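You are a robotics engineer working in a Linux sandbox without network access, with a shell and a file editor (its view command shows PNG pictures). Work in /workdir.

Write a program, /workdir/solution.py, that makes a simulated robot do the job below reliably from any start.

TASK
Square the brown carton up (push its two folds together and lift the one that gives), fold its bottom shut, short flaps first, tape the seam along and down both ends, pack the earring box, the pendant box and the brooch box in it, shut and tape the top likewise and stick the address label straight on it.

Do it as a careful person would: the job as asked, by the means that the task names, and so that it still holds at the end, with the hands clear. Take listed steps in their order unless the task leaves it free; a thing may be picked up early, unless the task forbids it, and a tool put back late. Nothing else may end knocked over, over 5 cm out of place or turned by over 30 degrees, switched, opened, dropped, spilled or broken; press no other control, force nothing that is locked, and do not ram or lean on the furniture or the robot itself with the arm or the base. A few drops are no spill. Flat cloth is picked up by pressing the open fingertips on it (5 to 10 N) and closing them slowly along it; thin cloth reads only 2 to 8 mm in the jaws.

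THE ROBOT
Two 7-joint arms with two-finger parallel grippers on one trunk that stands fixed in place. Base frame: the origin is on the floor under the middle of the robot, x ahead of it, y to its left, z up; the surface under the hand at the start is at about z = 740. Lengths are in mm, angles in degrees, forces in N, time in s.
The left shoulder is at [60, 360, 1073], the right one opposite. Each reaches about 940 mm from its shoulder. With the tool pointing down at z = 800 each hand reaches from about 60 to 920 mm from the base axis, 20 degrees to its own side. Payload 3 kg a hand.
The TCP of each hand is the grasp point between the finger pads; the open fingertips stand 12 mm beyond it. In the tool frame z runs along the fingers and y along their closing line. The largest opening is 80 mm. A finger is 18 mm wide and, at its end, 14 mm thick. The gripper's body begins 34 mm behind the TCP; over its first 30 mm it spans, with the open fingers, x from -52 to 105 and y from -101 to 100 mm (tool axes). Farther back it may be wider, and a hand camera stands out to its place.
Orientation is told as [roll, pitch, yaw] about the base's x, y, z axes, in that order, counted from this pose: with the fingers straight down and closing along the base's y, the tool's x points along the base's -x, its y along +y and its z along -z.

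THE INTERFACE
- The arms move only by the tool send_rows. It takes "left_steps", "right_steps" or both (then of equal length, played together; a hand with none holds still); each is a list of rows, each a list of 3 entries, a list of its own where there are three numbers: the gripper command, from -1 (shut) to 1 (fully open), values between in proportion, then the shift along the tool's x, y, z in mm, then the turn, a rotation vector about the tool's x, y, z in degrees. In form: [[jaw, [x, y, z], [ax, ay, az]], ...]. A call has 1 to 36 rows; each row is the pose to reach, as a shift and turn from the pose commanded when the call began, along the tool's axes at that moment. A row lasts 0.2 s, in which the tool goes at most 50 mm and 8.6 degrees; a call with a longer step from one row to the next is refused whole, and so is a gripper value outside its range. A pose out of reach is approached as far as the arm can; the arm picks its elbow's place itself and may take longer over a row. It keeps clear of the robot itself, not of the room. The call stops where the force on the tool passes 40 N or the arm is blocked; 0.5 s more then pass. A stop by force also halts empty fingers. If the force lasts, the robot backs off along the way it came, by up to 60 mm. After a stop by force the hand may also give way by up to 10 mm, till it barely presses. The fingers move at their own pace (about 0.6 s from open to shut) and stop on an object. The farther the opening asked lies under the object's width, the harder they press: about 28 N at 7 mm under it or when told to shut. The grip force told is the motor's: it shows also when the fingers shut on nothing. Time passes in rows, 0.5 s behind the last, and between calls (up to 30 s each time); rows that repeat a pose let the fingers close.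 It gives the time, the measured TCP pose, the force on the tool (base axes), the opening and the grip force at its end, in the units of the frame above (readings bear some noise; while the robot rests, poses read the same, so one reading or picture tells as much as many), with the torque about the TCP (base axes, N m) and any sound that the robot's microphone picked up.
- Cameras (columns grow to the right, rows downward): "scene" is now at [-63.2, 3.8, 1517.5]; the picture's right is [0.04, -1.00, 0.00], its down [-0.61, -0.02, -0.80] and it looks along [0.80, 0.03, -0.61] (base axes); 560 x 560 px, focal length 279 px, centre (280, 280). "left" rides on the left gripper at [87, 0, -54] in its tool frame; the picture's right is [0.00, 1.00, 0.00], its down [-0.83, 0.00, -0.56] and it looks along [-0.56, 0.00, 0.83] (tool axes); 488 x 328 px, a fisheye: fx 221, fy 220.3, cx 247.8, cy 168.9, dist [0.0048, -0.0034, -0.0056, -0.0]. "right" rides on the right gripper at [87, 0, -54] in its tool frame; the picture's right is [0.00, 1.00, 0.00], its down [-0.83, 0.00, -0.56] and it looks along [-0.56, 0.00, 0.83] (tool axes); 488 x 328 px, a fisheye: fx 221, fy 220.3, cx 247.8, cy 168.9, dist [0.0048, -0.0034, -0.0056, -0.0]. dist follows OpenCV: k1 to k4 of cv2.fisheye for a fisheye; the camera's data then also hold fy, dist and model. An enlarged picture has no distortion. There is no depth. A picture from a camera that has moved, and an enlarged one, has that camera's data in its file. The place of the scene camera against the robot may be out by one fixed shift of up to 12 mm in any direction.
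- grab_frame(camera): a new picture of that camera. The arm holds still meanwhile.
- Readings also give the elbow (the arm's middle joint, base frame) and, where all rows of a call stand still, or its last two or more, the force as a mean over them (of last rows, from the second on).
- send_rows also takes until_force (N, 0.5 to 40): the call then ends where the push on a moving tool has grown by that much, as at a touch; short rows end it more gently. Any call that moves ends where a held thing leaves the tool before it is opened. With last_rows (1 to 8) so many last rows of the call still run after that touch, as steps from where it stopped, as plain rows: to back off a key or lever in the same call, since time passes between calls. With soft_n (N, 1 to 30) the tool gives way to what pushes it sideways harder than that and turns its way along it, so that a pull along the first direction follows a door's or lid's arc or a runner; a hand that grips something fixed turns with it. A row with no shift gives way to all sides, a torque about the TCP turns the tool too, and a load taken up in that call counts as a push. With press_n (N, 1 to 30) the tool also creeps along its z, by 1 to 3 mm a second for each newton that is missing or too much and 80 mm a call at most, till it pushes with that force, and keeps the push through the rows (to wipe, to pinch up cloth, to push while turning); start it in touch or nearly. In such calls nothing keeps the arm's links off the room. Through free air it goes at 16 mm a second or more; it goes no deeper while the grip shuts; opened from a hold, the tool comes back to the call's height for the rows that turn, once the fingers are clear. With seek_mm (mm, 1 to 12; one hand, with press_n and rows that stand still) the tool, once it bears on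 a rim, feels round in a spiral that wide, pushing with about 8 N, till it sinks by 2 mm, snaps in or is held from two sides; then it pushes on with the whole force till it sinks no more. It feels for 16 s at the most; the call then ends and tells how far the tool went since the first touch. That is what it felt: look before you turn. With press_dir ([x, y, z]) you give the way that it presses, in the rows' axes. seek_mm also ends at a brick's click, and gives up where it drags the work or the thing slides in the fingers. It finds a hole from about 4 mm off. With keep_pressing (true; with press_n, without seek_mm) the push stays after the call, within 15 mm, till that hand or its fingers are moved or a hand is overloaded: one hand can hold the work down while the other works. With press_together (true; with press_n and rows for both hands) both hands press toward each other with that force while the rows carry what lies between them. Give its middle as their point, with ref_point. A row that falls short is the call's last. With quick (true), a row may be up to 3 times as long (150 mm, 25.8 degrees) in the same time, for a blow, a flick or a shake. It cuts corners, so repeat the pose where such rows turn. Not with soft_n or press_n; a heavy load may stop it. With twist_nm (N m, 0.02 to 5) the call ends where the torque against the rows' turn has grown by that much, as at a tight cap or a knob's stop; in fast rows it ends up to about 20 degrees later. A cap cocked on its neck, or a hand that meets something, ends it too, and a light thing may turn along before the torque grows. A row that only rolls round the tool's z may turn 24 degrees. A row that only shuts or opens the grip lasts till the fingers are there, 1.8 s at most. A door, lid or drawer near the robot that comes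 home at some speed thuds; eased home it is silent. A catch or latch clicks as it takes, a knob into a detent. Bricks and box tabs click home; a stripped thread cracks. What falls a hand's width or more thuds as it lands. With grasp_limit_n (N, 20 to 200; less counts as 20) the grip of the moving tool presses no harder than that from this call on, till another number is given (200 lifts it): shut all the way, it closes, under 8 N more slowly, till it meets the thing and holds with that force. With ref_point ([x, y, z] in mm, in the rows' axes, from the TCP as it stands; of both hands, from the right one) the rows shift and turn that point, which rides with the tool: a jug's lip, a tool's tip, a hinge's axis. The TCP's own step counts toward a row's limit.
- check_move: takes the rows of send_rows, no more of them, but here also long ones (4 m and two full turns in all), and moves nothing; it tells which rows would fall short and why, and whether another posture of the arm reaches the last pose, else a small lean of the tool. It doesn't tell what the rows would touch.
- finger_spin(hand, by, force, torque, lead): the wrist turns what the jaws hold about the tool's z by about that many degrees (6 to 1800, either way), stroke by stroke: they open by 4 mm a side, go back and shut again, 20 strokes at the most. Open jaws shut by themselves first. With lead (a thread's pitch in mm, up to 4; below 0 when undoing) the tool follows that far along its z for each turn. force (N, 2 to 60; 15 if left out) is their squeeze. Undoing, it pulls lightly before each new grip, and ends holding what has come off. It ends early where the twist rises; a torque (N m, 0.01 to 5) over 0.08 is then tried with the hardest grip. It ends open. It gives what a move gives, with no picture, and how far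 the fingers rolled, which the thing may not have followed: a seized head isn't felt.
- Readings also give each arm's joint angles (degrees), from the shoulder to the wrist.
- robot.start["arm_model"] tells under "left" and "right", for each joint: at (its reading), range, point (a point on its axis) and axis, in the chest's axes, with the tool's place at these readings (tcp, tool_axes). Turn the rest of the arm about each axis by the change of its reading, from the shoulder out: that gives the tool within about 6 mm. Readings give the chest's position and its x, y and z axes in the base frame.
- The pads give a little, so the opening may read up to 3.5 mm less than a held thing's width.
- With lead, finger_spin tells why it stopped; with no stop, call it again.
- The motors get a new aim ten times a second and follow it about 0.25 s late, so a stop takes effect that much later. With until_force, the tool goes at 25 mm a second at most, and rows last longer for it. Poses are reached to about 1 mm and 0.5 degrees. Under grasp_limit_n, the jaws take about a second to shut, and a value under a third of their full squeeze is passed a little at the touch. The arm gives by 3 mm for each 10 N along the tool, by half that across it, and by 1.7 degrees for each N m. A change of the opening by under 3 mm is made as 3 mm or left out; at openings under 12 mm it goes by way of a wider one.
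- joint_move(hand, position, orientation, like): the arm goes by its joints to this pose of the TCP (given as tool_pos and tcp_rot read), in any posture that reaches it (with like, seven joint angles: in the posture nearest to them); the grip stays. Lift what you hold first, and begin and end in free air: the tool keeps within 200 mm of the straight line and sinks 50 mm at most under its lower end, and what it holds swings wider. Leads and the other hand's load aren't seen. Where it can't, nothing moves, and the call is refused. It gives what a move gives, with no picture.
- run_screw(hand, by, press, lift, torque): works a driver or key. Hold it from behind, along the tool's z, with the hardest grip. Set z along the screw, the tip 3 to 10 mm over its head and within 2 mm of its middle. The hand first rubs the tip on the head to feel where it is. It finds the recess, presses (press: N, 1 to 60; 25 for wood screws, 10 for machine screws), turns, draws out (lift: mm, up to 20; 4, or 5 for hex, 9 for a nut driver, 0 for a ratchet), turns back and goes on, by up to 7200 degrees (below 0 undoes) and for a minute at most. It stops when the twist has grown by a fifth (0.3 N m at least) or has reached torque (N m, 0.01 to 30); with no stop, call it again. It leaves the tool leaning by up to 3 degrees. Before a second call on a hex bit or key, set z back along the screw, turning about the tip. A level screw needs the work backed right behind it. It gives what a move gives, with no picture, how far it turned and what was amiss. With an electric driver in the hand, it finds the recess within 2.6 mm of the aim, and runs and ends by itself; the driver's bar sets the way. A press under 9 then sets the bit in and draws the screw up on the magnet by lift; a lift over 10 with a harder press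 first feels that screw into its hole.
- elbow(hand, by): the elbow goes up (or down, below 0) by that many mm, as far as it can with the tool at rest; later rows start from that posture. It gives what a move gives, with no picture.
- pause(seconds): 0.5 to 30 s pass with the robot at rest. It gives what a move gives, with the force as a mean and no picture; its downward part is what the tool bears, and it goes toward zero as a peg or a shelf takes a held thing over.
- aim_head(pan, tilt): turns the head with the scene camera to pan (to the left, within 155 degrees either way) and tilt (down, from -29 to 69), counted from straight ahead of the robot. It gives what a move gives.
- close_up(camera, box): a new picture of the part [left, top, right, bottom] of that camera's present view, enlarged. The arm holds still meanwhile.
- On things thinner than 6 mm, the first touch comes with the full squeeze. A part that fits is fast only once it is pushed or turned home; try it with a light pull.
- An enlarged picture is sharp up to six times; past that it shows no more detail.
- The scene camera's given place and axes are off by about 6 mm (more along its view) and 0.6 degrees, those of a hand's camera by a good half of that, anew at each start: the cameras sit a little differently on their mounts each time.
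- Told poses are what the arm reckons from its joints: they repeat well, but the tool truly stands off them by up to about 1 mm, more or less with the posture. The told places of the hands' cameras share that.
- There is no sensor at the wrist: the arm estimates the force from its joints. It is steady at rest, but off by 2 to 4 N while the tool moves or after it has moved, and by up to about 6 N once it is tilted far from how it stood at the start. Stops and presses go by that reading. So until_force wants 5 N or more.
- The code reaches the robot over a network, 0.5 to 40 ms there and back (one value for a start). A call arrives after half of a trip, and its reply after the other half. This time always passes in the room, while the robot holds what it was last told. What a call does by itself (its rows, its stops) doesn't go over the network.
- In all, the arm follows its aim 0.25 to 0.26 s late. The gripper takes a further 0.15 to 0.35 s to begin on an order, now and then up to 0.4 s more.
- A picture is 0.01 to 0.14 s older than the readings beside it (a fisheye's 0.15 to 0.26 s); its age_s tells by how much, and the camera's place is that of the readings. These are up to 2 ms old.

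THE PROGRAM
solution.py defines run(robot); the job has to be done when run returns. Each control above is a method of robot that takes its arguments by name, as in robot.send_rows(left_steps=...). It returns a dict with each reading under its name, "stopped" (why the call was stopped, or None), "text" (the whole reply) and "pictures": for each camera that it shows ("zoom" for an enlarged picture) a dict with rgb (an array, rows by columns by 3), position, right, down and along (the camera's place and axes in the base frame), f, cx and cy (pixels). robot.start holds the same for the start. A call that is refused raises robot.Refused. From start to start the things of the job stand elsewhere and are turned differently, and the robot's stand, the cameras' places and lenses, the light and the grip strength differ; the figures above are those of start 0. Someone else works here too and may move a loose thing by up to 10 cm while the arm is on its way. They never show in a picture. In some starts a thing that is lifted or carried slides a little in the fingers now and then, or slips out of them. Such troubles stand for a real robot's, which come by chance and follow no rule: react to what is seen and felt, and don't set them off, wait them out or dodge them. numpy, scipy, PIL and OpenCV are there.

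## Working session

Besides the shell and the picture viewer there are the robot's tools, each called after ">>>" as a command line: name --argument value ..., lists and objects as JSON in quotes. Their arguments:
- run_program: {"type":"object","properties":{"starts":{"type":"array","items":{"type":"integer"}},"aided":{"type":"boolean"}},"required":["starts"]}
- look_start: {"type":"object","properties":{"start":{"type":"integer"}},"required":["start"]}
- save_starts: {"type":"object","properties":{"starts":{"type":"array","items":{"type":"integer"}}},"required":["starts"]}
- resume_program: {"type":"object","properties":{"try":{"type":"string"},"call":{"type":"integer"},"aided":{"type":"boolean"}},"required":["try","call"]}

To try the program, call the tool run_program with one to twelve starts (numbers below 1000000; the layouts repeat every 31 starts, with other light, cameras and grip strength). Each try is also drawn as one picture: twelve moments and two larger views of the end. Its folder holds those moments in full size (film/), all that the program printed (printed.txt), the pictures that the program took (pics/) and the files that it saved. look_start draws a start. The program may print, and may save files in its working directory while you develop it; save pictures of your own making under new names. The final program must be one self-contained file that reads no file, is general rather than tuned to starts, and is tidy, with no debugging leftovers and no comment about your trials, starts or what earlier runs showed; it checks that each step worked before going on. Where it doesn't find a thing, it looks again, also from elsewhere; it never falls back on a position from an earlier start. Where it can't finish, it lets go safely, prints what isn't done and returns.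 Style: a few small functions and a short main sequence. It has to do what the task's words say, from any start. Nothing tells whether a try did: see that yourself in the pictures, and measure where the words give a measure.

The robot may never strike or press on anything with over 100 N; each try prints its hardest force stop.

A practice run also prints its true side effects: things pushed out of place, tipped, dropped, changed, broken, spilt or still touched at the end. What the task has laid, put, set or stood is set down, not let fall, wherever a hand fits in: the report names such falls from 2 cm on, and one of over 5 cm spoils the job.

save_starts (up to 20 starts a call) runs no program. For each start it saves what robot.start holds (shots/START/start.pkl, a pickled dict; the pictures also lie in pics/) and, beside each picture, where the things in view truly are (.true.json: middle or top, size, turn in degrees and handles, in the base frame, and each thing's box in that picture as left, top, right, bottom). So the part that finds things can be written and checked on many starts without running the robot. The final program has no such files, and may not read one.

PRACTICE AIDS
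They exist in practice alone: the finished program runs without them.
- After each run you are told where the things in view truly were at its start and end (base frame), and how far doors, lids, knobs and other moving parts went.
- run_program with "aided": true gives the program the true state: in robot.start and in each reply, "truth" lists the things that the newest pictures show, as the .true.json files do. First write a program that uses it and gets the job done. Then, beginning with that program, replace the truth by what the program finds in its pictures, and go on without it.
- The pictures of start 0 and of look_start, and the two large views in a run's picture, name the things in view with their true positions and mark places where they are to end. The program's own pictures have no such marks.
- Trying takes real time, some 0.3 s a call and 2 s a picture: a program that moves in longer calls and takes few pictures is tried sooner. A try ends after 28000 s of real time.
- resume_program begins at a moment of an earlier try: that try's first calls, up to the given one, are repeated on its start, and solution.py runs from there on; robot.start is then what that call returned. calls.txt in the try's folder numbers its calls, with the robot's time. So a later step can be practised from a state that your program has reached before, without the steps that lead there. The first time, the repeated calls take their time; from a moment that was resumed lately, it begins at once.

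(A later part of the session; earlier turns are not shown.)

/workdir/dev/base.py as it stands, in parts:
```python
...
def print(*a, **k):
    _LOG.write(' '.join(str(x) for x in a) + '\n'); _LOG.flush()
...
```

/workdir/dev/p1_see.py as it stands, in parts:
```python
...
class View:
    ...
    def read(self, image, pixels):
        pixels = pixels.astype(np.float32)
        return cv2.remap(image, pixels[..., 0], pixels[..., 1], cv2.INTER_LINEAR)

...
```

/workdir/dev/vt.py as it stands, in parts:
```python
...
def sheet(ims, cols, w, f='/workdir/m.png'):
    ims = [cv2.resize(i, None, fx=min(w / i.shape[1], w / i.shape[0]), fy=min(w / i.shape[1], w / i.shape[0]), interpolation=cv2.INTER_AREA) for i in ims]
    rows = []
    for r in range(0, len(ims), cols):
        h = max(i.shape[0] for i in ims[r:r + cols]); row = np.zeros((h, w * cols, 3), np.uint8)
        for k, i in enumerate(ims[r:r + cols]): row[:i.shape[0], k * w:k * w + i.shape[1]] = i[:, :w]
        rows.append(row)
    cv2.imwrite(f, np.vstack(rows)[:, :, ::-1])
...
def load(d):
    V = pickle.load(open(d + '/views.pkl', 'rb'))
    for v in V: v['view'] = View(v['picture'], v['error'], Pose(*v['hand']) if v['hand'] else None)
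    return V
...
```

```bash
cd /workdir && cat dev/p3_box.py dev/p4_job.py dev/aid.py
```

```text
# ------------------------------------------------------------------- boxes

def box_shape(name, at):
    size = BOXES[name].size
    return cuboid_shape(size, TABLE + size[2], *at)


def feeder_shape(label):
    return np.vstack([cuboid_shape(size, FEEDER_TOP, *(label.O + label.X * behind)[:2], bearing(label.X))
                      for size, behind in (((122, 120, 75), 26), ((114, 76, 20), 0))])


def region(x0, x1, y0, y1, top=TABLE + 30):
    return cuboid_shape((x1 - x0, y1 - y0, 300), top, (x0 + x1) / 2, (y0 + y1) / 2, 0)


def gap(one, other):
    """The least distance between two shapes, below 0 where they overlap."""
    cube = np.array([p for p in product(np.linspace(-1, 1, 7), repeat=3) if np.sort(np.abs(p))[1] == 1])
    return min(distance(a, np.vstack((cube * b[:, None, 4]) @ b[:, :3] + b[:, None, 3])).min()
               for a, b in ((one, other), (other, one)))


def on_box(name, at, grip, slack=22, up=0):
    """The hand's pose at a box, its fingers slack mm wider than the box."""
    size, camera = BOXES[name].size, heading(at[2] + 90 * grip.quarter)
    return Pose(vec(*at[:2], TABLE + size[2] + up - grip.depth),
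                axes(leaning(camera, grip.tilt), camera), size[1 - grip.quarter % 2] + slack)


def within_reach(hand, pose):
    wrist = pose.p - pose.R[:, 2] * 210 - vec(60, SIDE[hand] * 360, 1073)
    twist = SIDE[hand] * (swing_and_twist(hand, pose.R)[3] - bearing(wrist))
    return np.linalg.norm(wrist) < 785 and -15 < twist < 280


def possible(name, at, grips, obstacles):
    """Those of the grips that the box fits into, that are within reach and that touch nothing else."""
    for grip in grips:
        pose = on_box(name, at, grip)
        if pose.jaw <= 80 and within_reach(grip.hand, pose):
            shapes = [hand_shape(pose), hand_shape(shifted(pose, UP * 50)), moved(box_shape(name, at), np.eye(3), UP * 50)]
            if gap(np.vstack(shapes), obstacles) > 6:
                yield grip


def pulling(name, at, grip, up):
    """Shut fingers that lean away from their shoulder, their tips up mm over the box's lid."""
    away = bearing(at[:2] - (60, SIDE[grip.hand] * 360))
    R = axes(leaning(heading(away), grip.tilt), heading(away + 90 * grip.quarter))
    lowest = vec(-9, -13.5, -12) * np.sign(R[2].round(2))
    return Pose(vec(*at[:2], TABLE + BOXES[name].size[2] + up) - heading(away) * 12 - R @ lowest, R, 0)


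def work_zone(flat, y):
    """What has to be free of boxes: the way of the flat carton, the work place and the left hand's room."""
    ways = [lying_shape(x, flat.O[1] + (y - flat.O[1]) * k, bearing(flat.X) * (1 - k) - 90 * k)
            for x, k in ((flat.O[0], 0), (620, 0), (620, .5))]
    return np.vstack([*ways, region(450, 765, -600, y + 125), region(450, 730, y, y + 200),
                      region(450, 680, y, y + 250), region(450, 740, -240, 50)])


class Layout:
    """Plans how to get the boxes out of a zone and to where they can be picked up for packing."""

    def __init__(self, label, edge, carton, zone):
        self.edge, self.zone = edge, zone
        fixed = [feeder_shape(label), region(930, 1100, -600, 600, 1000)]
        self.now = np.vstack([*fixed, carton])
        self.later = np.vstack([*fixed, standing_shape(RIM_UPRIGHT, *PACKING_PLACE, -90, -46, 0, -46, 0)])

    def packing_grips(self, name, boxes):
        rest = [box_shape(other, boxes[other]) for other in list(BOXES)[list(BOXES).index(name) + 1:] if other in boxes]
        grips = [Grip(LEFT, quarter, PACKING_TILT, 0 if name == next(iter(BOXES)) else 4) for quarter in (0, 2, 1, 3)]
        return possible(name, boxes[name], grips, np.vstack([self.later, *rest]))

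    def misplaced(self, boxes):
        return [name for name, at in boxes.items()
                if gap(box_shape(name, at), self.zone) < 0 or not any(self.packing_grips(name, boxes))]

    def obstacles(self, name, boxes):
        return np.vstack([self.now] + [box_shape(*other) for other in boxes.items() if other[0] != name])

    def spots(self, name, boxes):
        """Free places and turns for a box, those with room about them and far to the left first."""
        taken = np.vstack([self.obstacles(name, boxes), self.zone, region(0, 1100, self.edge, 900)])
        grid = np.array([(x, y, TABLE + 15) for x in range(590, 800, 15) for y in range(self.edge - 42, -40, -12)])
        room = distance(taken, grid).min(axis=1)
        for n in np.argsort(-np.minimum(room, 42) - grid[:, 1] / 20 + grid[:, 0] / 200):
            turned = (vec(*grid[n, :2], yaw) for yaw in (0, 90, 180, 270, 45, 135, 225, 315) if room[n] > 32)
            yield from (at for at in turned if gap(box_shape(name, at), taken) > 10)

    def carrying_grips(self, name, boxes):
        grips = [Grip(hand, quarter, tilt, 6 - tilt / 8) for hand, tilt, quarter in product(SIDE, (0, 25, 45), range(4))]
        return list(possible(name, boxes[name], grips, self.obstacles(name, boxes)))

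    def carries(self, boxes):
        """Each box, grip and new place that leave fewer boxes misplaced."""
        wrong = self.misplaced(boxes)
        for name in sorted(boxes, key=lambda name: -BOXES[name].size[0]):
            grips, others = self.carrying_grips(name, boxes), {n: at for n, at in boxes.items() if n != name}
            for to in self.spots(name, boxes) if grips and self.misplaced(others) != wrong else ():
                if set(self.misplaced({**boxes, name: to})) < set(wrong):
                    yield from ((name, grip, to) for grip in possible(name, to, grips, self.obstacles(name, boxes)))

    def pulls(self, boxes):
        """Each misplaced box, way to press on it and nearer place to slide it to, the most helpful first."""
        found = []
        for far, name, way, hand, (quarter, tilt) in product((70, 35), self.misplaced(boxes), (150, 180, 120, 210, 90),
                                                             SIDE, ((0, 42), (1, 35), (3, 35))):
            grip, path = Grip(hand, quarter, tilt, 0), boxes[name] + np.linspace(10, far, 4)[:, None] * heading(way)
            shapes = [np.vstack([box_shape(name, at), hand_shape(pulling(name, at, grip, 0))]) for at in path]
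            if (path[-1][0] > 590 and path[-1][1] < self.edge - 55 and within_reach(hand, pulling(name, boxes[name], grip, 0))
                    and gap(np.vstack(shapes), self.obstacles(name, boxes)) > 2):
                found.append((name, grip, path[-1]))
        return sorted(found, key=lambda pull: not self.carrying_grips(pull[0], {**boxes, pull[0]: pull[2]}))


def take_box(arms, eyes, name, at, grip):
    """Looks again from just above the box, takes it and lifts it off the table."""
    arms.travel({grip.hand: on_box(name, at, grip, up=60)}, 980)
    at = eyes.box_below(grip.hand, name, at)
    pose = on_box(name, at, grip)
    take(arms, grip.hand, pose, pose.jaw - 24.5, pose.jaw - 23)


def pull_box(arms, name, at, grip, to):
    """Slides a box that no grip can get at along the table, under the fingertips."""
    arms.travel({grip.hand: pulling(name, at, grip, 15)}, 980)
    arms.move({grip.hand: pulling(name, at, grip, -3)}, 3)
    note(arms, 'on lid', 'box')
    arms.move({grip.hand: [pulling(name, to, grip, -3), pulling(name, to, grip, 40)]}, 8)


def lower_in(arms, carton, name, grip):
    """Stacks the held box in the middle of the carton, clear of the short flaps' sweep. The seam lies across."""
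    floor = TABLE + CARD + sum(BOXES[other].size[2] for other in list(BOXES)[:list(BOXES).index(name)])
    at = vec(*(carton.O - carton.Y * 10)[:2], bearing(-carton.Y) - 90 * grip.quarter)

    def hand(bottom, slack=-2.5):
        return on_box(name, at, grip, slack, bottom - TABLE)
    arms.move({LEFT: arms.route(LEFT, hand(RIM_UPRIGHT + 40), RIM_UPRIGHT + 125)}, 25)
    arms.move({LEFT: hand(floor + 25)}, 10, until_force=12)
    arms.attempt({LEFT: hand(floor + 1.5)}, 4, until_force=10)
    note(arms, 'down', 'box')
    arms.grip(LEFT, hand(floor, 14).jaw)
    arms.move({LEFT: hand(RIM_UPRIGHT + 60, 14)}, 12)
    note(arms, 'out', 'box')


# --------------------------------------------------------------------- job

def check(condition, trouble):
    if not condition:
        raise Stopped(trouble)


def near(carton, goal, mm, degrees):
    return np.linalg.norm(carton.O - goal.O) < mm and abs(wrap(bearing(carton.X) - bearing(goal.X))) < degrees


class Job:
    """The steps. Each begins and ends with the hands parked and the carton just seen."""

    def __init__(self, robot):
        self.arms = Arms(robot)
        self.eyes = Eyes(self.arms)
        self.carton, self.angles = place(700, -200, -90), [2]
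        self.unpacked = list(BOXES)

    def do(self, step, *arguments):
        """Tries a step until its check holds."""
        for tries_left in range(4, -1, -1):
            try:
                log('== #%d' % self.arms.robot.n, step.__name__, *arguments)
                return step(*arguments)
            except Stopped as trouble:
                note(self.arms, 'TROUBLE %s' % trouble); self.eyes.head(vec(680, -100, 800), 450)
                if not tries_left:
                    raise
                self.let_go()
                self.look()

    def let_go(self):
        """Backs both hands off and puts what they carry back where it was."""
        arms = self.arms
        for hand in SIDE:
            if hand not in arms.source or arms.now[hand + '_gripper_force'] < 3 or arms.width(hand) < 10:
                arms.grip(hand, arms.width(hand) + 12)
            arms.attempt({hand: shifted(arms.aim[hand], UP * 30 - arms.aim[hand].R[:, 2] * 30)}, 8)
        for hand, pose in list(arms.source.items()):
            put_down(arms, hand, pose, 1000)

    def look(self, carton=None, angles=None):
        """Parks the hands and finds the carton, which is expected as given or as last seen."""
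        self.arms.park()
        carton, angles = carton or self.carton, self.angles if angles is None else angles
        if carton.O[2] == TABLE:
            self.carton, self.angle = self.eyes.lying(carton, angles)
            self.angles = angles
        else:
            self.carton, self.angles = self.eyes.standing(carton, angles)

    def look_round(self):
        self.look()
        check(self.eyes.calibrate(self.carton), 'the cameras do not agree')
        self.edge, self.label = self.eyes.table_edge(), self.eyes.label()
        gun = self.eyes.gun()
        self.y = max(-180, (gun.p - gun.R[:, 0] * 77 + gun.R[:, 1] * 25)[1] + 347)
        log('   edge', self.edge, 'y', self.y)
        self.look()

    def arrange_boxes(self, zone):
        """Moves boxes until none is in the zone and each can be picked up for packing."""
        arms, (x, y, z), yaw = self.arms, self.carton.O, bearing(self.carton.X)
        carton = lying_shape(x, y, yaw, self.angle) if z == TABLE else standing_shape(z, x, y, yaw, *self.angles)
        layout = Layout(self.label, self.edge, carton, zone)
        for _ in range(10):
            boxes = self.eyes.boxes(self.unpacked)
            carry = next(layout.carries(boxes), None)
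            name, grip, to = carry or next(iter(layout.pulls(boxes)), (None,) * 3)
            if not name:
                break
            log('   plan', name, 'carry' if carry else 'pull', tuple(grip), to)
            if carry:
                take_box(arms, self.eyes, name, boxes[name], grip)
                put_down(arms, grip.hand, on_box(name, to, grip), 870)
            else:
                pull_box(arms, name, boxes[name], grip, to)
            self.look()
        return layout, boxes

    def make_room(self):
        flat = self.carton if self.carton.O[2] == TABLE else place(620, self.y, -90)
        self.arrange_boxes(work_zone(flat, self.y))

    def bring_near(self):
        goal = place(620, self.y, -90)
        self.make_room()
        drag_flat(self.arms, self.carton, goal)
        self.look(goal)
        check(near(self.carton, goal, 20, 6), 'the flat carton does not follow the fingers')

    def open_up(self):
        self.make_room()
        self.angles = range(2, 45, 3)
        if self.angle < 15:
            raise_fold(self.arms, self.carton)
            self.look()
        check(self.angle > 15, 'the fold does not rise')

    def square_up(self):
        self.angles = range(15, 100, 4)
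        break_creases(self.arms, self.carton, self.angle)
        self.look()
        check(self.angle > 58, 'the walls spring back')

    def stand(self):
        self.make_room()
        stand_up(self.arms, self.carton, self.angle, (640, self.y))
        self.look(place(640, self.y, -90, RIM_BOTTOM_UP), [0] * 4)

    def shut_short_flaps(self):
        fold_short_flaps(self.arms, self.carton)
        self.look(None, [self.angles[0], 88, self.angles[2], 88])
        check(min(self.angles[1::2]) > 78, 'the short flaps spring back')

    def turn_seam_ahead(self):
        goal, spread = place(630, self.y, 0, self.carton.O[2]), -self.angles[0]
        swivel(self.arms, self.carton, -self.carton.Y, HALF_WIDTH, spread, goal.O[:2])
        self.look(goal, self.angles[[2, 3, 0, 1]])
        check(near(self.carton, goal, 25, 8), 'the carton does not turn')

    def shut_long_flaps(self):
        fold_long_flaps(self.arms, self.carton, max(0, -min(self.angles[::2])))
        self.look(None, [42, 90, 42, 90])
        check(min(self.angles[::2]) > 33, 'the long flaps spring back')

    def tape(self):
        arms, home = self.arms, self.eyes.gun()
        take(arms, RIGHT, home, 0, 22)
        arms.move({RIGHT: Pose(vec(620, home.p[1], 1000), DOWN, 0)}, 25)
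        self.carton, self.angles = self.eyes.standing(self.carton, self.angles)
        hold_long_flaps(arms, self.carton)
        tape_seam(arms, self.carton)
        arms.move({RIGHT: Pose(vec(620, home.p[1], 1000), DOWN, 0)}, 25)
        put_down(arms, RIGHT, home, 0)
        self.look(None, [90] * 4)
        check(min(self.angles[::2]) > 75, 'the tape does not hold the flaps down')

    def turn_upright(self):
        self.make_room()
        flip(self.arms, self.carton)
        self.look(self.carton._replace(O=vec(*self.carton.O[:2], RIM_UPRIGHT)), [0] * 4)

    def open_wide(self):
        spread_long_flaps(self.arms, self.carton)
        self.look(None, [-46, 0, -46, 0])
        check(max(self.angles[::2]) < -35, 'the long flaps spring back')

    def turn_for_packing(self):
        goal = place(*PACKING_PLACE, -90, RIM_UPRIGHT)
        self.make_room()
        swivel(self.arms, self.carton, -self.carton.X, HALF_LENGTH, -self.angles[3], PACKING_PLACE)
        self.look(goal, self.angles)
        check(near(self.carton, goal, 25, 8), 'the carton does not turn')

    def pack(self, name):
        layout, boxes = self.arrange_boxes(region(450, 680, -240, 20))
        grip = next(layout.packing_grips(name, boxes), None)
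        check(grip, f'the {name} cannot be got at')
        take_box(self.arms, self.eyes, name, boxes[name], grip)
        self.arms.shift(LEFT, UP * 190, 25)
        self.carton, self.angles = self.eyes.standing(self.carton, self.angles)
        lower_in(self.arms, self.carton, name, grip)
        self.unpacked.remove(name)
        self.look()

    def stick_label(self):
        take_label(self.arms, self.eyes.label())
        lay_label(self.arms, self.carton)
        self.look()
        dab_label(self.arms, self.carton._replace(O=self.carton.O + self.carton.Y * 35 + UP * 2))
        self.look()


def run(robot):
    job = Job(Counted(robot))
    shut = [job.shut_short_flaps, job.turn_seam_ahead, job.shut_long_flaps]
    stages = {'square the carton up': [job.look_round, job.bring_near, job.open_up, job.square_up, job.stand],
              'fold the bottom shut': shut,
              'tape the bottom': [job.tape],
              'pack the boxes': [job.turn_upright, job.open_wide, job.turn_for_packing,
                                 *(partial(job.pack, name) for name in BOXES)],
              'fold the top shut': shut,
              'tape the top': [job.tape],
              'stick the label on': [job.stick_label]}
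    for n, steps in enumerate(stages.values()):
        try:
            for step in steps:
                if isinstance(step, partial): step.__name__ = 'pack ' + step.args[0]
                job.do(step)
        except (Failed, robot.Refused) as trouble:
            print(f'Stopped because {trouble}. Not done:', ', '.join(list(stages)[n:]))
            break
        finally:
            dump()


# ------------------------------------------------------------ dev only
import json, pickle
_LOG = open('log.txt', 'a')
def log(*a):
    _LOG.write(' '.join(str(x) for x in a) + '\n'); _LOG.flush()
np.set_printoptions(precision=1, suppress=True)
_SH = {'bottom': 'b', 'top': 't', 'left': 'L', 'right': 'R', 'front': 'F', 'back': 'B', 'flap': '', 'wall': 'w', 'brown': '', 'carton': ''}
def truth(r):
    T = r.get('truth', []); T = T['things'] if isinstance(T, dict) else T
    return {t['name']: t for t in T}
class Counted:
    def __init__(s, robot): s._r = robot; s.n = 0; s.start = robot.start; s.Refused = robot.Refused; s.last = robot.start
    def __getattr__(s, name):
        f = getattr(s._r, name)
        def g(**k):
            r = f(**k); s.n += 1
            if 'truth' in r: s.last = r
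            return r
        return g
def note(arms, tag, boxes=False):
    import inspect
    T = truth(arms.robot.last)
    a = ' '.join(sorted(''.join(_SH.get(w, w) for w in n.split()) + '=%d' % t['now'] for n, t in T.items() if 'now' in t and abs(t['now']) > 1.5 and not ('bottom' in n and abs(t['now'] - 90) < 1.5) and 'back wall' not in n and 'right wall' not in n))
    c = ['%d,%d,%d/%d/%d' % (*t['centre'], t['yaw'], t.get('tilt') or 0) for n, t in T.items() if n == 'brown carton' or (boxes and (boxes in n if isinstance(boxes, str) else 'box' in n and t['centre'][1] < 0))]
    log('#%d' % arms.robot.n, inspect.stack()[1].function, tag, *[f"{h[0]}F{arms.force(h).round().astype(int)}" for h in SIDE], a, *c, arms.heard.count('rip') or '', 'snap' if 'snap' in arms.heard else '', 'thud' if 'thud' in arms.heard else '')
def joints(arms):
    log('   q', *[[int(x) for x in arms.now[h + '_joint angles']] for h in SIDE], *[arms.now[h + '_tool_pos'] for h in SIDE])
def project0(pic, P):
    d = np.asarray(P, float) - pic['position']
    x, y, z = d @ np.asarray(pic['right']), d @ np.asarray(pic['down']), d @ np.asarray(pic['along'])
    if pic.get('model') == 'fisheye':
        r = np.hypot(x, y) + 1e-9; t = np.arctan2(r, z); k = pic['dist']
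        td = t * (1 + k[0] * t**2 + k[1] * t**4 + k[2] * t**6 + k[3] * t**8)
        return np.stack([pic['cx'] + pic['f'] * td * x / r, pic['cy'] + pic['fy'] * td * y / r], -1)
    return np.stack([pic['cx'] + pic['f'] * x / z, pic['cy'] + pic.get('fy', pic['f']) * y / z], -1)
def zoom(arms, cam, P, half):
    pic = arms.robot.grab_frame(camera=cam)['pictures'][cam]
    u, v = project0(pic, P); H, W = pic['rgb'].shape[:2]; hx, hy = half, half * H / W
    u = min(max(u, hx), W - hx); v = min(max(v, hy), H - hy)
    return arms.robot.close_up(camera=cam, box=[int(u - hx), int(v - hy), int(u + hx), int(v + hy)])['pictures']['zoom']
def look_pose(target, dirn, dist, side):
    R = axes(dirn, side) @ turn(EY, 34.3)
    return Pose(np.asarray(target, float) - unit(dirn) * dist - R @ vec(87, 0, -54), R, 80)
QUIET = False
import time
_KEPT = []
def keep(eyes, camera, view):
    _KEPT.append(dict(n=eyes.robot.n, camera=camera, picture=view.picture, error=view.error.copy(), hand=None if camera == 'scene' else tuple(eyes.arms.measured(camera, eyes.arms.width(camera))), truth=truth(eyes.robot.last), told=[]))
    return view
def dump():
    pickle.dump(_KEPT, open('views.pkl', 'wb'))
def told(eyes, what, pose, share, rim=None):
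    T = _KEPT[-1]['truth']; err = ''
    _KEPT[-1]['told'].append((what, pose, share, rim))
    if pose is None: return log('   see', what, 'none')
    t = T.get(what) or (T.get('brown carton') if what in ('lying', 'standing', 'calibrated') else None)
    if t:
        c = vec(*t['centre'][:2]); yaw = t['yaw'] + 90 * (what in ('pendant box', 'address label'))
        if what == 'standing':
            n = heading(t['yaw'] + 90)[:2]; c = c + n * 76.75 * np.sign((pose[:2] - c) @ n)
        err = 'err %s' % np.r_[pose[:2] - c, wrap(pose[2] - yaw, 90 if 'ear' in what else 180)]
    log('   see #%d' % eyes.robot.n, _KEPT[-1]['camera'][0], what, pose.round().astype(int), '%.2f' % share, err)
```

```bash
cd /workdir && cat mp.sh brief.py last.sh dev/t5.py dev/vt.py dev/t6.py dev/kin.py summ.py; ls; ls runs | tail; nproc; free -g
```

```text
#!/bin/bash
cd /workdir/dev; cat p0_core.py p1_see.py p2_do.py p3_box.py p4_job.py aid.py "$@" > /workdir/solution.py; python3 -c "exec(open('/workdir/solution.py').read())"
import sys,re
"""brief log: hides good sightings"""
for d in sys.argv[1:]:
    print('#####',d)
    for l in open(d+'/log.txt'):
        l=l.rstrip()
        m=re.match(r'\s+see #\d+ \w (.*?) \[(.*?)\] (\S+) ?(err \[(.*)\])?',l)
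        if m and m[5]:
            e=[abs(float(x)) for x in m[5].split()]; sh=float(m[3]); w=m[1]
            lim={'standing':(6.5,2.5,.6),'lying':(3,1.5,.68),'red tape gun':(10,3,0)}.get(w,(2.6,2,.72))
            if max(e[:2])<lim[0] and e[2]<lim[1] and sh>=lim[2]: continue
        if re.match(r'#\d+ (break_creases (press|left|back|over|rest|\d)|roll_over rolled|raise_fold (raised|let)|flip sq|swivel|\w+ rest)',l): continue
        print(l[:200].replace('  ',' '))
#!/bin/bash
d=$(ls -d /workdir/runs/*/ | tail -1); echo $d; cat $d/log.txt | tail -${1:-60}; cat $d/printed.txt | tail -15
exec(open('/workdir/dev/t4.py').read().split("if __name__")[0])
EDGE = {9: 330, 19: 400, 22: 222, 25: 400}
E0 = [304,354,309,259,367,222,250,262,309,265,359,295,363,369,316,352,220,361,190,218,322,302,170,316,355,320,310,304,316,420,315]
ims = []
def draw(im, blocks, col):
    for b in blocks:
        pts = np.array([b[3] + (np.array(s) * b[4]) @ b[:3] for s in product((-1, 1), repeat=3)])
        h = cv2.convexHull(np.c_[450 - pts[:, 1], 1000 - pts[:, 0]].astype(np.int32) // 2); cv2.polylines(im, [h], True, col, 1)
for s in map(int, sys.argv[1:]) if sys.argv[1:] else range(31):
    T = layout(s); t0 = time.time(); edge = int(EDGE.get(s, E0[s]))
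    ci = T['brown carton inside']; flat = place(*(vec(*ci['top'][:2], 0) + heading(ci['yaw'] + 90) * 45)[:2], ci['yaw'])
    L = T['address label']; label = place(*L['centre'][:2], L['yaw'] + 90, 815)
    boxes = {n: vec(*T[n]['centre'][:2], T[n]['yaw'] + 90 * (n == 'pendant box')) for n in BOXES}
    y = max(-180, edge - 304 - 541 + 13 + 347 + 20) if s != 9 else -180
    fixed = np.vstack([feeder_shape(label), lying_shape(*flat.O[:2], bearing(flat.X)), region(930, 1100, -600, 600, 1000)])
    zone = work_zone(flat, y); out = []
    im = np.zeros((260, 400, 3), np.uint8); draw(im, zone, (60, 60, 60)); draw(im, fixed, (200, 150, 50)); cv2.line(im, ((450 - edge) // 2, 0), ((450 - edge) // 2, 300), (255, 255, 255))
    for n in boxes: draw(im, box_shape(n, boxes[n]), (255, 60, 60))
    lay = Layout(label, edge, lying_shape(*flat.O[:2], bearing(flat.X)), zone)
    for it in range(9):
        p = next(lay.carries(boxes), None); q = p or next(iter(lay.pulls(boxes)), None)
        if not q: break
        n, g, to = q; out.append('%s:%s%s%d' % (n[:3], '' if p else 'PULL', g.hand[0], g.tilt)); boxes[n] = to
    todo = lay.misplaced(boxes)
    for n in boxes: draw(im, box_shape(n, boxes[n]), (60, 255, 60))
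    cv2.putText(im, str(s), (360, 20), 0, .6, (255, 255, 255)); ims.append(im)
    print(s, y, *out, 'LEFT OVER %s' % todo if todo else '', '%.0fs' % (time.time() - t0), flush=True)
sheet(ims, 3, 400) if len(ims) < 10 else sheet(ims, 5, 240)
import sys, pickle, glob, time, os
os.chdir('/tmp')
for f in ('p0_core', 'p1_see', 'aid'): exec(open('/workdir/dev/%s.py' % f).read())
os.chdir('/workdir')
def overlay(view, blocks, S=2, crop=True):
    im = cv2.resize(view.picture['rgb'], None, fx=S, fy=S, interpolation=cv2.INTER_CUBIC).copy()
    m = view.match(blocks, 2); s = m.samples
    pp = view.project(on_blocks(blocks, s)[0])
    for p, a in zip(pp, m.met):
        cv2.circle(im, tuple(int(round(((v + .5) * S - .5) * 8)) for v in p), 10, (0, 255, 0) if a else (255, 0, 0), -1, cv2.LINE_AA, 3)
    if crop and len(pp):
        lo = np.maximum((pp.min(0) * S - 25).astype(int), 0); hi = (pp.max(0) * S + 25).astype(int); im = im[lo[1]:hi[1], lo[0]:hi[0]]
    return im
def sheet(ims, cols, w, f='/workdir/m.png'):
    ims = [cv2.resize(i, None, fx=min(w / i.shape[1], w / i.shape[0]), fy=min(w / i.shape[1], w / i.shape[0]), interpolation=cv2.INTER_AREA) for i in ims]
    rows = []
    for r in range(0, len(ims), cols):
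        h = max(i.shape[0] for i in ims[r:r + cols]); row = np.zeros((h, w * cols, 3), np.uint8)
        for k, i in enumerate(ims[r:r + cols]): row[:i.shape[0], k * w:k * w + i.shape[1]] = i[:, :w]
        rows.append(row)
    cv2.imwrite(f, np.vstack(rows)[:, :, ::-1])
exec(open('/workdir/dev/p3_box.py').read())
def load(d):
    V = pickle.load(open(d + '/views.pkl', 'rb'))
    for v in V: v['view'] = View(v['picture'], v['error'], Pose(*v['hand']) if v['hand'] else None)
    return V
def true_box(v, n):
    t = v['truth'].get(n)
    return t and vec(*t['centre'][:2], t['yaw'] + 90 * (n == 'pendant box'))
exec(open('/workdir/dev/vt.py').read())
V=load('runs/058_start1'); ims=[v['picture']['rgb'] for v in V if v['n'] in (61,65)]
V=load('runs/058_start9'); v=[v for v in V if v['n']==73][0]; ims.append(v['picture']['rgb'])
ims+= [overlay(v['view'], box_shape(n,true_box(v,n)),4) for n in BOXES]
sheet(ims,3,400)
import pickle, numpy as np
import builtins
from base import *
print=builtins.print
M=pickle.load(open('/workdir/shots/0/start.pkl','rb'))['arm_model']
CH=A(0,0,1073)
def _r(a,t):
    K=np.array([[0,-a[2],a[1]],[a[2],0,-a[0]],[-a[1],a[0],0]]); return np.eye(3)+np.sin(t)*K+(1-np.cos(t))*K@K
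def fk(h,q,full=False):
    m=M[h]; R=np.eye(3); t=CH.copy(); P=[];Ax=[]
    for i in range(7):
        a=unit(m['axis'][i]); c=np.array(m['point'][i]); Q=_r(a,np.radians(q[i]-m['at'][i]))
        P.append(R@c+t); Ax.append(R@a); t=R@(c-Q@c)+t; R=R@Q
    p=R@np.array(m['tcp'])+t; T=R@np.array(m['tool_axes']).T
    return (p,T,np.array(P),np.array(Ax)) if full else (p,T)
def ik(h,p,R,q0,it=80,center=0.3):
    q=np.array(q0,float); rg=np.array(M[h]['range']); mid=rg.mean(1); half=(rg[:,1]-rg[:,0])/2
    for k in range(it):
        pp,T,P,Ax=fk(h,q,True)
        e=np.r_[(p-pp)/300,Rot.from_matrix(R@T.T).as_rotvec()]
        J=np.vstack([np.cross(Ax,pp-P).T/300,Ax.T])
        Ji=J.T@np.linalg.inv(J@J.T+1e-3*np.eye(6))
        g=-center*((q-mid)/half)**7*(k<it-10)
        dq=Ji@e+(np.eye(7)-np.linalg.pinv(J)@J)@g
        dq*=min(1,0.3/ (np.abs(dq).max()+1e-9))
        q=np.clip(q+np.degrees(dq),rg[:,0],rg[:,1])
    pp,T=fk(h,q)
    return q,np.linalg.norm(pp-p)+300*np.linalg.norm(Rot.from_matrix(R@T.T).as_rotvec()),np.minimum(q-rg[:,0],rg[:,1]-q).min()
def sols(h,p,R,n=24,seed=0):
    rs=np.random.RandomState(seed); rg=np.array(M[h]['range']); out=[]
    for k in range(n):
        q0=rs.uniform(rg[:,0],rg[:,1])*A(.3,.5,.3,1,1,1,1)
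        q,e,m=ik(h,p,R,q0)
        if e<2 and abs(q[0])<110 and abs(q[2])<110 and not any(np.abs(q-o[0]).max()<40 for o in out): out.append((q,m))
    return sorted(out,key=lambda o:-o[1])
def track(h,path,q0):
    q=q0;worst=999;err=0;Q=[]
    for i,(p,R) in enumerate(path):
        q,e,m=ik(h,p,R,q,it=80 if i==0 else 30); worst=min(worst,m);err=max(err,e);Q.append(q)
    return np.array(Q),err,worst
if __name__=='__main__':
    print(fk('right',[-9, 11, 12, 135, 94, 76, 71]),rpy2R([-79.4, 51.7, 179.9]))
import json
for s in range(31):
    T={}
    for c in ('scene','left','right'):
        for t in json.load(open(f'shots/{s}/pics/000_{c}.true.json'))['things']:
            T[t['name']]=t
    out=[]
    for n in ['brown carton','brown carton inside','red tape gun','address label','earring box','pendant box','brooch box']:
        t=T.get(n)
        if t: out.append(f"{n.split()[-1] if 'box' not in n else n[:3]} {[int(x) for x in t.get('centre',t.get('top'))]} {[int(x) for x in t['size']]} {t['yaw']:.0f}")
    print(s,' | '.join(out), [n for n in T if 'carton' not in n and n not in ['red tape gun','address label','earring box','pendant box','brooch box']])
all.png
brief.py
dev
last.sh
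log.txt
m.png
m1.png
mk.sh
mont.py
mp.sh
pics
prof.py
runs
shots
solution.py
start0
summ.py
z.sh
054_start21
055_start14
055_start6
055_start9
056_start21
057_start21
058_start1
058_start18
058_start6
058_start9
2
               total        used        free      shared  buff/cache   available
Mem:               3           0           3           0           0           3
Swap:              0           0           0
```

```bash
cd /workdir && python3 brief.py runs/058_start6 | cut -c1-190
```

```text
##### runs/058_start6
== #0 look_round
  see #2 s lying [ 737 -166 -94  7] 0.31 err [ 6.6 87.8 4.6]
  see #2 s lying [ 745 -272 -99  4] 0.69 err [ 15.2 -18.1 -0.3]
[-1.9, 4.7, -10.7, 0.5, 0.1, 0.3] [0.8, 1.4, -8.0, -0.1, 0.1, -0.4] [4.2, 1.9, -5.3, 0.5, -0.1, 0.1]
  edge 261 y -180
== #30 bring_near
  plan brooch box carry ('left', 0, 25, 2.875) [590. 219.  0.]
  see #35 l brooch box [729 79  0] 0.98 err [-3.1 -0.6 0.9]
  plan pendant box pull ('right', 1, 35, 0) [789.6 -88.4 99. ]
#49 pull_box on lid lF[ 1 -1 0] rF[0 2 3] Lw=2 730,-254,742/-99/0 653,165,755/-102/0 860,-89,754/-171/0 593,220,756/0/0
  plan pendant box carry ('right', 0, 25, 2.875) [740. 135.  0.]
== #75 open_up
#79 raise_fold pushed lF[-2 24 6] rF[ 2 -23 -2] Lw=2 625,-181,742/-91/0
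== #85 square_up
#92 break_creases anchored 12.3 lF[ 1 4 -1] rF[-2 -8 22] Lw=82 625,-177,742/-90/0
== #105 stand
#109 stand_up squeezed lF[-2 13 2] rF[ 3 -15  0] Lw=90 626,-179,742/-91/0
#113 roll_over set down lF[ 1 -1 -1] rF[ 1 0 -3] Lw=89 564,-178,866/-90/90
== #115 shut_short_flaps
#119 fold_short_flaps over lF[ 0 -5 3] rF[2 6 0] Lb=165 Lw=89 Rb=167 564,-176,866/-90/90
== #123 turn_seam_ahead
== #131 shut_long_flaps
#134 fold_long_flaps shut lF[0 1 7] rF[ 0 -3 9] Lw=87 634,-105,866/179/90
== #138 tape
#152 hold_long_flaps held lF[-1 0 14] rF[ 1 0 -6] Bt=1 630,-106,866/179/90
#154 tape_seam far end lF[-2 -1 15] rF[ 9 -1 -4] Lw=88 630,-106,867/179/90
   (115, -40, -10) [ 0.7 -0.8 0.1] [ 8. -1. -4.] heard: rip
   (115, -20, -10) [ 0.8 -0.5 0.3] [ 8. 1. -6.] heard: rip
   (115, -3, -10) [ 1.1 -0.6 0.5] [ 8. -1. -8.] heard: rip
   (112, 3, -6) [ 1.7 -0.9 1.7] [ 7. 0. -2.]
   (106, 7, -1) [ 1.1 -0.2 2.2] [ 9. 2. -2.] heard: rip
   (98, 8, 3) [ 1.4 -1.1 3.4] [10. -1. 0.]
   (80, 8, 3) [ 1.4 -0.6 4.7] [11. -0. 4.]
   (40, 9, 3) [0.1 0.6 7.2] [6. 2. 9.] heard: rip
#162 tape_seam on top lF[-1 -1 14] rF[6 2 9] 630,-106,866/179/90 1
#166 tape_seam along lF[ 0 -1 1] rF[2 0 3] Lw=88 630,-105,866/179/90 7
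#170 tape_seam near end lF[-1 -1 26] rF[-5 0 -1] Lw=88 631,-106,866/180/90 9
#171 tape_seam cut lF[ 0 -2 26] rF[-7 1 -4] Lw=88 631,-106,866/180/90 9 snap
== #180 turn_upright
  see #181 s pendant box [739 135  1] 0.71 err [-0.7 0.7 0.6]
#188 roll_over set down lF[ 0 -2 0] rF[2 1 0] Lw=88 663,-105,854/-91/92 9 snap
#195 roll_over set down lF[1 0 0] rF[ 2 1 -2] Lw=88 628,-105,792/-2/90 9 snap
== #197 open_wide
#200 spread_long_flaps spread lF[ 0 -4 5] rF[2 2 3] Bt=-96 Ft=-95 Lw=88 627,-104,792/-3/90 9 snap
== #205 turn_for_packing
== #214 pack earring box
#227 lower_in down lF[-1 0 2] rF[0 0 0] Bt=-47 Ft=-47 Lw=88 669,-95,792/-92/90 580,-94,760/-91/0 740,134,754/90/0 593,220,756/0/0 9 snap
#229 lower_in out lF[ 0 -1 -1] rF[0 1 0] Bt=-47 Ft=-47 Lw=88 669,-95,792/-92/90 580,-94,759/-91/0 740,134,754/90/0 593,220,756/0/0 9 snap
== #231 pack pendant box
  see #236 l pendant box [737 134  0] 0.79 err [-3. -0.1 0.5]
#245 lower_in down lF[-1 0 1] rF[-1 0 -3] Bt=-47 Ft=-47 Lw=88 669,-95,792/-92/90 580,-94,759/-91/0 580,-94,789/-91/0 593,220,756/0/0 9 snap
#247 lower_in out lF[-1 -1 2] rF[ 1 0 -3] Bt=-47 Ft=-47 Lw=88 669,-95,792/-92/90 580,-94,759/-91/0 580,-93,788/-91/0 593,220,756/0/0 9 snap
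== #249 pack brooch box
  see #254 l brooch box [590 219  0] 0.98 err [-3.2 -0.7 0.3]
#263 lower_in down lF[-1 0 2] rF[ 1 1 -1] Bt=-47 Ft=-47 Lw=88 669,-95,792/-92/90 580,-94,759/-91/0 580,-93,788/-91/0 579,-94,819/179/0 9 snap
#265 lower_in out lF[-1 -3 1] rF[0 1 0] Bt=-47 Ft=-47 Lw=88 669,-95,792/-92/90 580,-94,759/-91/0 580,-93,788/-91/0 579,-94,818/179/0 9 snap
== #267 shut_short_flaps
#271 fold_short_flaps over lF[-2 -5 3] rF[0 8 2] Ft=-47 Lt=162 Lw=88 Rt=168 670,-92,792/-91/90 9 snap
== #275 turn_seam_ahead
== #284 shut_long_flaps
#287 fold_long_flaps shut lF[-2 11 10] rF[ 1 -3 5] Bt=87 Ft=88 Lt=89 Lw=88 Rt=89 635,-248,792/179/90 9 snap
== #292 tape
#306 hold_long_flaps held lF[-1 0 15] rF[-1 0 -6] Bt=90 Ft=90 Lt=90 Rt=90 636,-252,792/-180/90 9 snap
#308 tape_seam far end lF[-2 1 17] rF[ 9 -1 -7] Bt=90 Ft=90 Lt=90 Rt=90 636,-252,792/-180/90 1
   (115, -40, -10) [ 0.9 -0.1 -0.1] [ 5. -1. -6.] heard: snap, rip
   (115, -20, -10) [ 1.3 0.3 -0.2] [ 6. 0. -4.] heard: rip
   (115, -3, -10) [1.1 0.2 0. ] [ 8. 0. -6.] heard: rip
   (112, 3, -6) [ 1.1 -0.1 0.8] [10. -0. -3.]
   (106, 7, -1) [1.6 0.1 2.4] [ 9. 1. -1.] heard: rip
   (98, 8, 3) [1.4 0.2 1.9] [ 9. -0. -1.]
   (80, 8, 3) [ 1.6 -0.  2.9] [10. -1. 1.]
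   (40, 9, 3) [0.1 1.2 6.7] [ 4. 2. 12.]
#316 tape_seam on top lF[ 0 0 16] rF[ 4 2 12] Bt=90 Ft=90 Lt=90 Rt=90 636,-252,792/-180/90
#320 tape_seam along lF[1 0 1] rF[ 3 0 -1] Bt=90 Ft=90 Lt=90 Rt=90 636,-252,792/-180/90 6
#324 tape_seam near end lF[-2 1 26] rF[-5 1 -4] Bt=90 Ft=90 Lt=90 Lw=88 Rt=90 637,-253,792/-180/90 9 snap
#325 tape_seam cut lF[-1 1 26] rF[-6 0 -2] Bt=90 Ft=90 Lt=90 Lw=88 Rt=90 638,-253,792/-180/90 10 snap
  see #334 s standing [ 633 -175  1  86  91  92 100] 0.59 err [-2.9 0.8 0.6]
== #334 stick_label
#339 take_label shut lF[5 0 9] rF[ 0 1 -1] Bt=90 Ft=90 Lt=90 Lw=88 Rt=90 636,-253,792/-180/90 838,36,839/-90/40 10 snap
#340 take_label peeled lF[1 1 2] rF[ 1 0 -2] Bt=90 Ft=90 Lt=90 Lw=88 Rt=90 636,-253,792/-180/90 791,35,879/-90/53 10 snap
#344 lay_label laid lF[-1 4 8] rF[-2 1 19] Bt=90 Ft=90 Lt=90 Lw=88 Rt=90 637,-253,792/-180/90 638,-142,858/-90/0 10 snap
#347 lay_label up lF[ 0 -2 0] rF[1 1 0] Bt=90 Ft=90 Lt=90 Lw=88 Rt=90 637,-253,792/-180/90 633,-143,845/-90/0 10 snap
  see #349 s standing [ 633 -176  1  87  80  91  77] 0.57 err [-3.8 0.6 0.6]
```

```bash
cd /workdir && python3 brief.py runs/058_start9 runs/058_start18 runs/058_start1 | cut -c1-220 | head -120; cat dev/t4.py; ls runs/058_start6 runs/058_start6/film
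```

```text
##### runs/058_start9
== #0 look_round
  see #2 s lying [ 726 -174 -95  1] 0.14
  see #2 s lying [ 735 -156 -114  2] 0.83
[10.1, 3.4, -4.8, -0.4, -0.0, -0.3] [-1.2, 2.9, -1.1, 0.0, -0.2, 0.3] [-2.1, 0.2, 5.6, -0.3, 0.3, 0.1]
  edge 309 y -180
== #30 bring_near
  see #31 s earring box [632 47 36] 0.70 err [ 0.4 -0.4 0.1]
  plan brooch box carry ('right', 1, 45, 0.375) [590. 171. 315.]
  see #47 s earring box [632 47 36] 0.69 err [ 0.4 -0.4 0.1]
  see #47 s brooch box [590 170 135] 0.65 err [ 1. -0.8 -0.2]
  plan earring box pull ('left', 0, 42, 0) [602.1 64.1 36.1]
#50 pull_box on lid lF[0 2 8] rF[ 1 -1 -1] Lw=2 739,-160,742/-114/0 632,47,755/-144/0 631,229,754/-140/0 589,171,756/135/0
#51 do TROUBLE a move was stopped: left hand out of reach, approached as far as the arm can: row 3 (row 3: joint 6 at its end (1 is at the shoulder); short by 5.0 mm and 0.0 degrees) lF[2 0 6] rF[1 0 
== #59 bring_near
  see #60 s earring box [620 55 36] 0.70 err [ 1.2 -0.4 0.1]
  see #60 s brooch box [590 170 135] 0.67 err [ 1.1 -0.8 -0.2]
  plan earring box pull ('left', 0, 42, 0) [602.7 84.9 36.1]
#63 pull_box on lid lF[ 0 1 11] rF[1 0 0] Lw=2 739,-160,742/-114/0 620,55,755/-144/0 631,229,754/-140/0 589,171,756/135/0
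#64 do TROUBLE a move was stopped: left hand out of reach, approached as far as the arm can: row 2 (row 2: joint 6 at its end (1 is at the shoulder); short by 7.0 mm and 0.0 degrees) lF[ 1 0 10] rF[ 
== #72 bring_near
  see #73 s earring box [619 59 36] 0.65 err [ 0.8 -0.6 -0.5]
  see #73 s brooch box [590 170 135] 0.67 err [ 1.1 -0.8 -0.2]
  plan earring box pull ('left', 0, 42, 0) [601.3 89.8 36.5]
#76 pull_box on lid lF[-2 2 16] rF[ 1 0 -1] Lw=2 739,-160,742/-114/0 618,60,755/-143/0 631,229,754/-140/0 589,171,756/135/0
#77 do TROUBLE a move was stopped: left hand out of reach, approached as far as the arm can: row 1 (row 1: joint 6 at its end (1 is at the shoulder); short by 7.0 mm and 0.0 degrees) lF[-2 1 15] rF[ 
== #85 bring_near
  see #86 s brooch box [590 170 135] 0.67 err [ 1. -0.8 -0.2]
  plan earring box pull ('left', 0, 42, 0) [600.7 89.3 126.5]
#89 do TROUBLE a move was stopped: left hand out of reach, approached as far as the arm can: row 6 (row 6: joint 6 at its end (1 is at the shoulder); short by 4.0 mm and 0.0 degrees) lF[-1 0 13] rF[3
== #97 bring_near
  see #98 s brooch box [590 170 135] 0.67 err [ 1. -0.8 -0.2]
  plan earring box pull ('left', 0, 42, 0) [601.3 90.1 36.6]
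#101 pull_box on lid lF[-1 2 14] rF[ 2 0 -1] Lw=2 739,-160,742/-114/0 618,60,755/-143/0 631,229,754/-140/0 589,171,756/135/0
#102 do TROUBLE a move was stopped: left hand out of reach, approached as far as the arm can: row 1 (row 1: joint 6 at its end (1 is at the shoulder); short by 3.0 mm and 0.0 degrees) lF[ 3 -2 10] rF[
##### runs/058_start18
== #0 look_round
  see #2 s lying [ 733 -217 -94  1] 0.27 err [ 3. 77.7 0.5]
  see #2 s lying [ 725 -315 -95  2] 0.87 err [ -5.5 -19.6 -0.4]
[-0.3, 12.9, -3.5, 0.2, -0.4, 0.3] [2.5, 2.1, -8.1, -0.3, 0.2, -0.2] [-2.8, 0.3, 5.9, 0.1, -0.3, -0.1]
  edge 211 y -180
== #30 bring_near
  plan pendant box carry ('left', 0, 0, 6.0) [590. 169.  0.]
  see #34 l pendant box [734 106  6] 0.28 err [ -2.5 -69.1 -1.5]
#34 do TROUBLE the pendant box is no longer where it was lF[0 1 1] rF[1 0 0] Lw=2 730,-295,742/-95/0
== #41 bring_near
  see #42 s pendant box [739 175  7] 0.96 err [2.9 0.4 0.1]
  plan brooch box carry ('left', 0, 0, 6.0) [590. 169.  0.]
  see #45 l brooch box [605 16 22] 0.98 err [-2.9 -1. -0.3]
  see #56 s pendant box [739 175  7] 0.96 err [2.8 0.4 0.1]
  see #56 s brooch box [596 170  0] 0.87 err [ 2.8 0.9 -0.3]
  plan earring box pull ('left', 0, 42, 0) [603.4 -77.4 74. ]
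#59 pull_box on lid lF[0 2 6] rF[ 0 0 -1] Lw=2 730,-295,742/-95/0 663,-114,755/-16/0 736,175,754/97/0 593,169,756/0/0
  see #64 s earring box [604 -78 73] 0.67 err [1. 0.9 0. ]
  see #64 s pendant box [739 175  7] 0.97 err [2.8 0.4 0.2]
  see #64 s brooch box [596 170  0] 0.89 err [ 2.8 0.9 -0.4]
  plan earring box pull ('left', 0, 42, 0) [604.  -8.1 73. ]
#67 pull_box on lid lF[-1 1 7] rF[ 0 -1 -1] Lw=2 730,-295,742/-95/0 603,-79,755/-17/0 736,175,754/97/0 593,169,756/0/0
  see #72 s earring box [604 -10 77] 0.67 err [2.1 1.2 0.3]
  see #72 s pendant box [739 175  7] 0.97 err [2.9 0.4 0.1]
  see #72 s brooch box [596 170  0] 0.89 err [ 2.9 0.9 -0.4]
  plan earring box pull ('left', 0, 42, 0) [604.1 60.2 77.3]
#75 pull_box on lid lF[1 0 7] rF[ 0 -1 -2] Lw=2 730,-295,742/-95/0 603,-11,755/-13/0 736,175,754/97/0 593,169,756/0/0
#76 do TROUBLE a move was stopped: left hand out of reach, approached as far as the arm can: row 6 (row 6: joint 6 at its end (1 is at the shoulder); short by 6.0 mm and 1.0 degrees) lF[ 2 -1 5] rF[ 
== #84 bring_near
  see #85 s pendant box [739 175  7] 0.96 err [2.8 0.4 0.1]
  see #85 s brooch box [596 170  0] 0.87 err [ 2.8 0.9 -0.3]
  plan earring box pull ('left', 0, 42, 0) [605. 100.4 79.8]
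#88 pull_box on lid lF[-1 2 8] rF[ 0 1 -2] Lw=2 730,-295,742/-95/0 603,29,755/-10/0 736,175,754/97/0 593,169,756/0/0
#89 do TROUBLE a move was stopped: left hand out of reach, approached as far as the arm can: row 1 (row 1: joint 6 at its end (1 is at the shoulder); short by 3.0 mm and 0.0 degrees) lF[2 1 7] rF[ 1 
== #97 bring_near
  see #98 s pendant box [739 175  7] 0.96 err [2.8 0.4 0.1]
  see #98 s brooch box [596 170  0] 0.89 err [ 2.8 0.9 -0.4]
  plan earring box pull ('left', 0, 42, 0) [604.8 104.9 170.1]
#101 do TROUBLE a move was stopped: left hand out of reach, approached as far as the arm can: row 6 (row 6: joint 6 at its end (1 is at the shoulder); short by 3.0 mm and 0.0 degrees) lF[0 1 5] rF[ 0 
== #109 bring_near
  see #110 s pendant box [739 175  7] 0.96 err [2.9 0.4 0.1]
  see #110 s brooch box [596 170  0] 0.85 err [ 2.9 0.9 -0.3]
  plan earring box pull ('left', 0, 42, 0) [606.1 104.8 80.1]
#113 pull_box on lid lF[1 0 5] rF[ 0 1 -1] Lw=2 730,-295,742/-95/0 605,33,755/-10/0 736,175,754/97/0 593,169,756/0/0
#114 do TROUBLE a move was stopped: left hand out of reach, approached as far as the arm can: row 1 (row 1: joint 6 at its end (1 is at the shoulder); short by 8.0 mm and 1.0 degrees) lF[0 0 4] rF[ 0 
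##### runs/058_start1
== #0 look_round
  see #2 s lying [ 680 -200 -89  -2] 0.18 err [-30.4 -50.8 -24.8]
  see #2 s lying [ 683 -153 -64  1] 0.75 err [-27.5 -4.4  0.3]
[20.4, 4.9, -7.6, 0.1, -0.6, -0.1] [-4.0, -1.9, -2.3, -0.2, 0.4, 0.4] [-1.5, 1.4, -1.1, -0.5, 0.0, 0.3]
  see #25 r red tape gun [ 759 -481  24] 9.99 err [-6.8 3.3 13.6]
  edge 360 y -128.33177259885633
== #30 bring_near
  see #31 s pendant box [759 247 141] 0.80 err [ 2.8 -0.8 -0.7]
  plan pendant box carry ('left', 0, 0, 6.0) [590. 318.  0.]
  see #46 s pendant box [595 318  0] 0.72 err [ 3.  0. -0.4]
  plan brooch box carry ('left', 0, 0, 6.0) [680. 318.  0.]
  see #61 s pendant box [595 318  0] 0.74 err [ 3.1 -0. -0.4]
  see #61 s brooch box [ 963 -254 174] 0.52 err [ 281.3 -572.4  -6.4]
  see #65 l brooch box [612 315 91] 0.50 err [-69.6 -2.8 -89.2]
  see #69 l brooch box [574 319 89] 0.59 err [-108.1  1.4  89.1]
import json, sys, time
exec(open('/workdir/dev/vt.py').read())
exec(open('/workdir/dev/p3_box.py').read())
def layout(s):
    T = {}
    for c in ('scene', 'left', 'right'):
        for t in json.load(open(f'/workdir/shots/{s}/pics/000_{c}.true.json'))['things']: T[t['name']] = t
    return T
if __name__ == '__main__':
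  for s in range(31):
    T = layout(s); r = pickle.load(open(f'/workdir/shots/{s}/start.pkl', 'rb'))
    v = View(r['pictures']['scene'], np.zeros(6))
    plan = v.plan(TABLE, (580, 0), (300, 520))
    tone = np.log(cv2.GaussianBlur(plan, (0, 0), 1.5) + 20)
    steps = np.median(np.linalg.norm(tone[:, 8:] - tone[:, :-8], axis=2), axis=0)[150:]
    edge = 154 + np.argmax(steps > steps.max() / 2)
    print(s, edge, [int(x) for x in T['red tape gun']['centre'][:2]] if 'red tape gun' in T else None, max(int(T[n]['centre'][1]) for n in BOXES), end=' | ')
runs/058_start6:
calls.txt
film
film.png
log.txt
pics
printed.txt
solution.py
views.pkl

runs/058_start6/film:
00_0s.png
01_29s.png
02_72s.png
03_104s.png
04_153s.png
05_199s.png
06_290s.png
07_368s.png
08_514s.png
09_636s.png
10_843s.png
11_919s.png
```

```bash
cd /workdir && cat > dev/t7.py <<'EOF'
exec(open('/workdir/dev/vt.py').read())
V=load(sys.argv[1])
print([(v['n'],v['camera'][0]) for v in V])
ims=[v['picture']['rgb'] for v in V if v['n'] in map(int,sys.argv[2:])]
sheet(ims,3,400)
EOF
python3 dev/t7.py runs/058_start6 180 197 334 349 205 214; cat mont.py
```

```text
[(2, 's'), (5, 'r'), (8, 'r'), (11, 'r'), (15, 'l'), (18, 'l'), (20, 's'), (21, 's'), (22, 's'), (25, 'r'), (28, 'r'), (30, 's'), (31, 's'), (35, 'l'), (46, 's'), (47, 's'), (52, 's'), (53, 's'), (56, 'r'), (68, 's'), (69, 's'), (75, 's'), (76, 's'), (85, 's'), (105, 's'), (106, 's'), (115, 's'), (123, 's'), (131, 's'), (138, 's'), (141, 'r'), (144, 'r'), (150, 's'), (180, 's'), (181, 's'), (197, 's'), (205, 's'), (206, 's'), (214, 's'), (215, 's'), (218, 'l'), (224, 's'), (231, 's'), (232, 's'), (236, 'l'), (242, 's'), (249, 's'), (250, 's'), (254, 'l'), (260, 's'), (267, 's'), (275, 's'), (284, 's'), (292, 's'), (295, 'r'), (298, 'r'), (304, 's'), (334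, 's'), (335, 's'), (349, 's'), (359, 's')]
import sys
from PIL import Image
def mont(files,out,cols=3,w=None):
    ims=[Image.open(f).convert('RGB') for f in files]
    if w: ims=[i.resize((w,int(i.height*w/i.width)),Image.LANCZOS) for i in ims]
    W=max(i.width for i in ims);H=max(i.height for i in ims)
    rows=(len(ims)+cols-1)//cols
    M=Image.new('RGB',(W*min(cols,len(ims)),H*rows))
    for k,i in enumerate(ims): M.paste(i,((k%cols)*W,(k//cols)*H))
    M.save(out)
if __name__=='__main__':
    cols=int(sys.argv[1]); w=int(sys.argv[2]); mont(sys.argv[3:],'m.png',cols,w or None)
```

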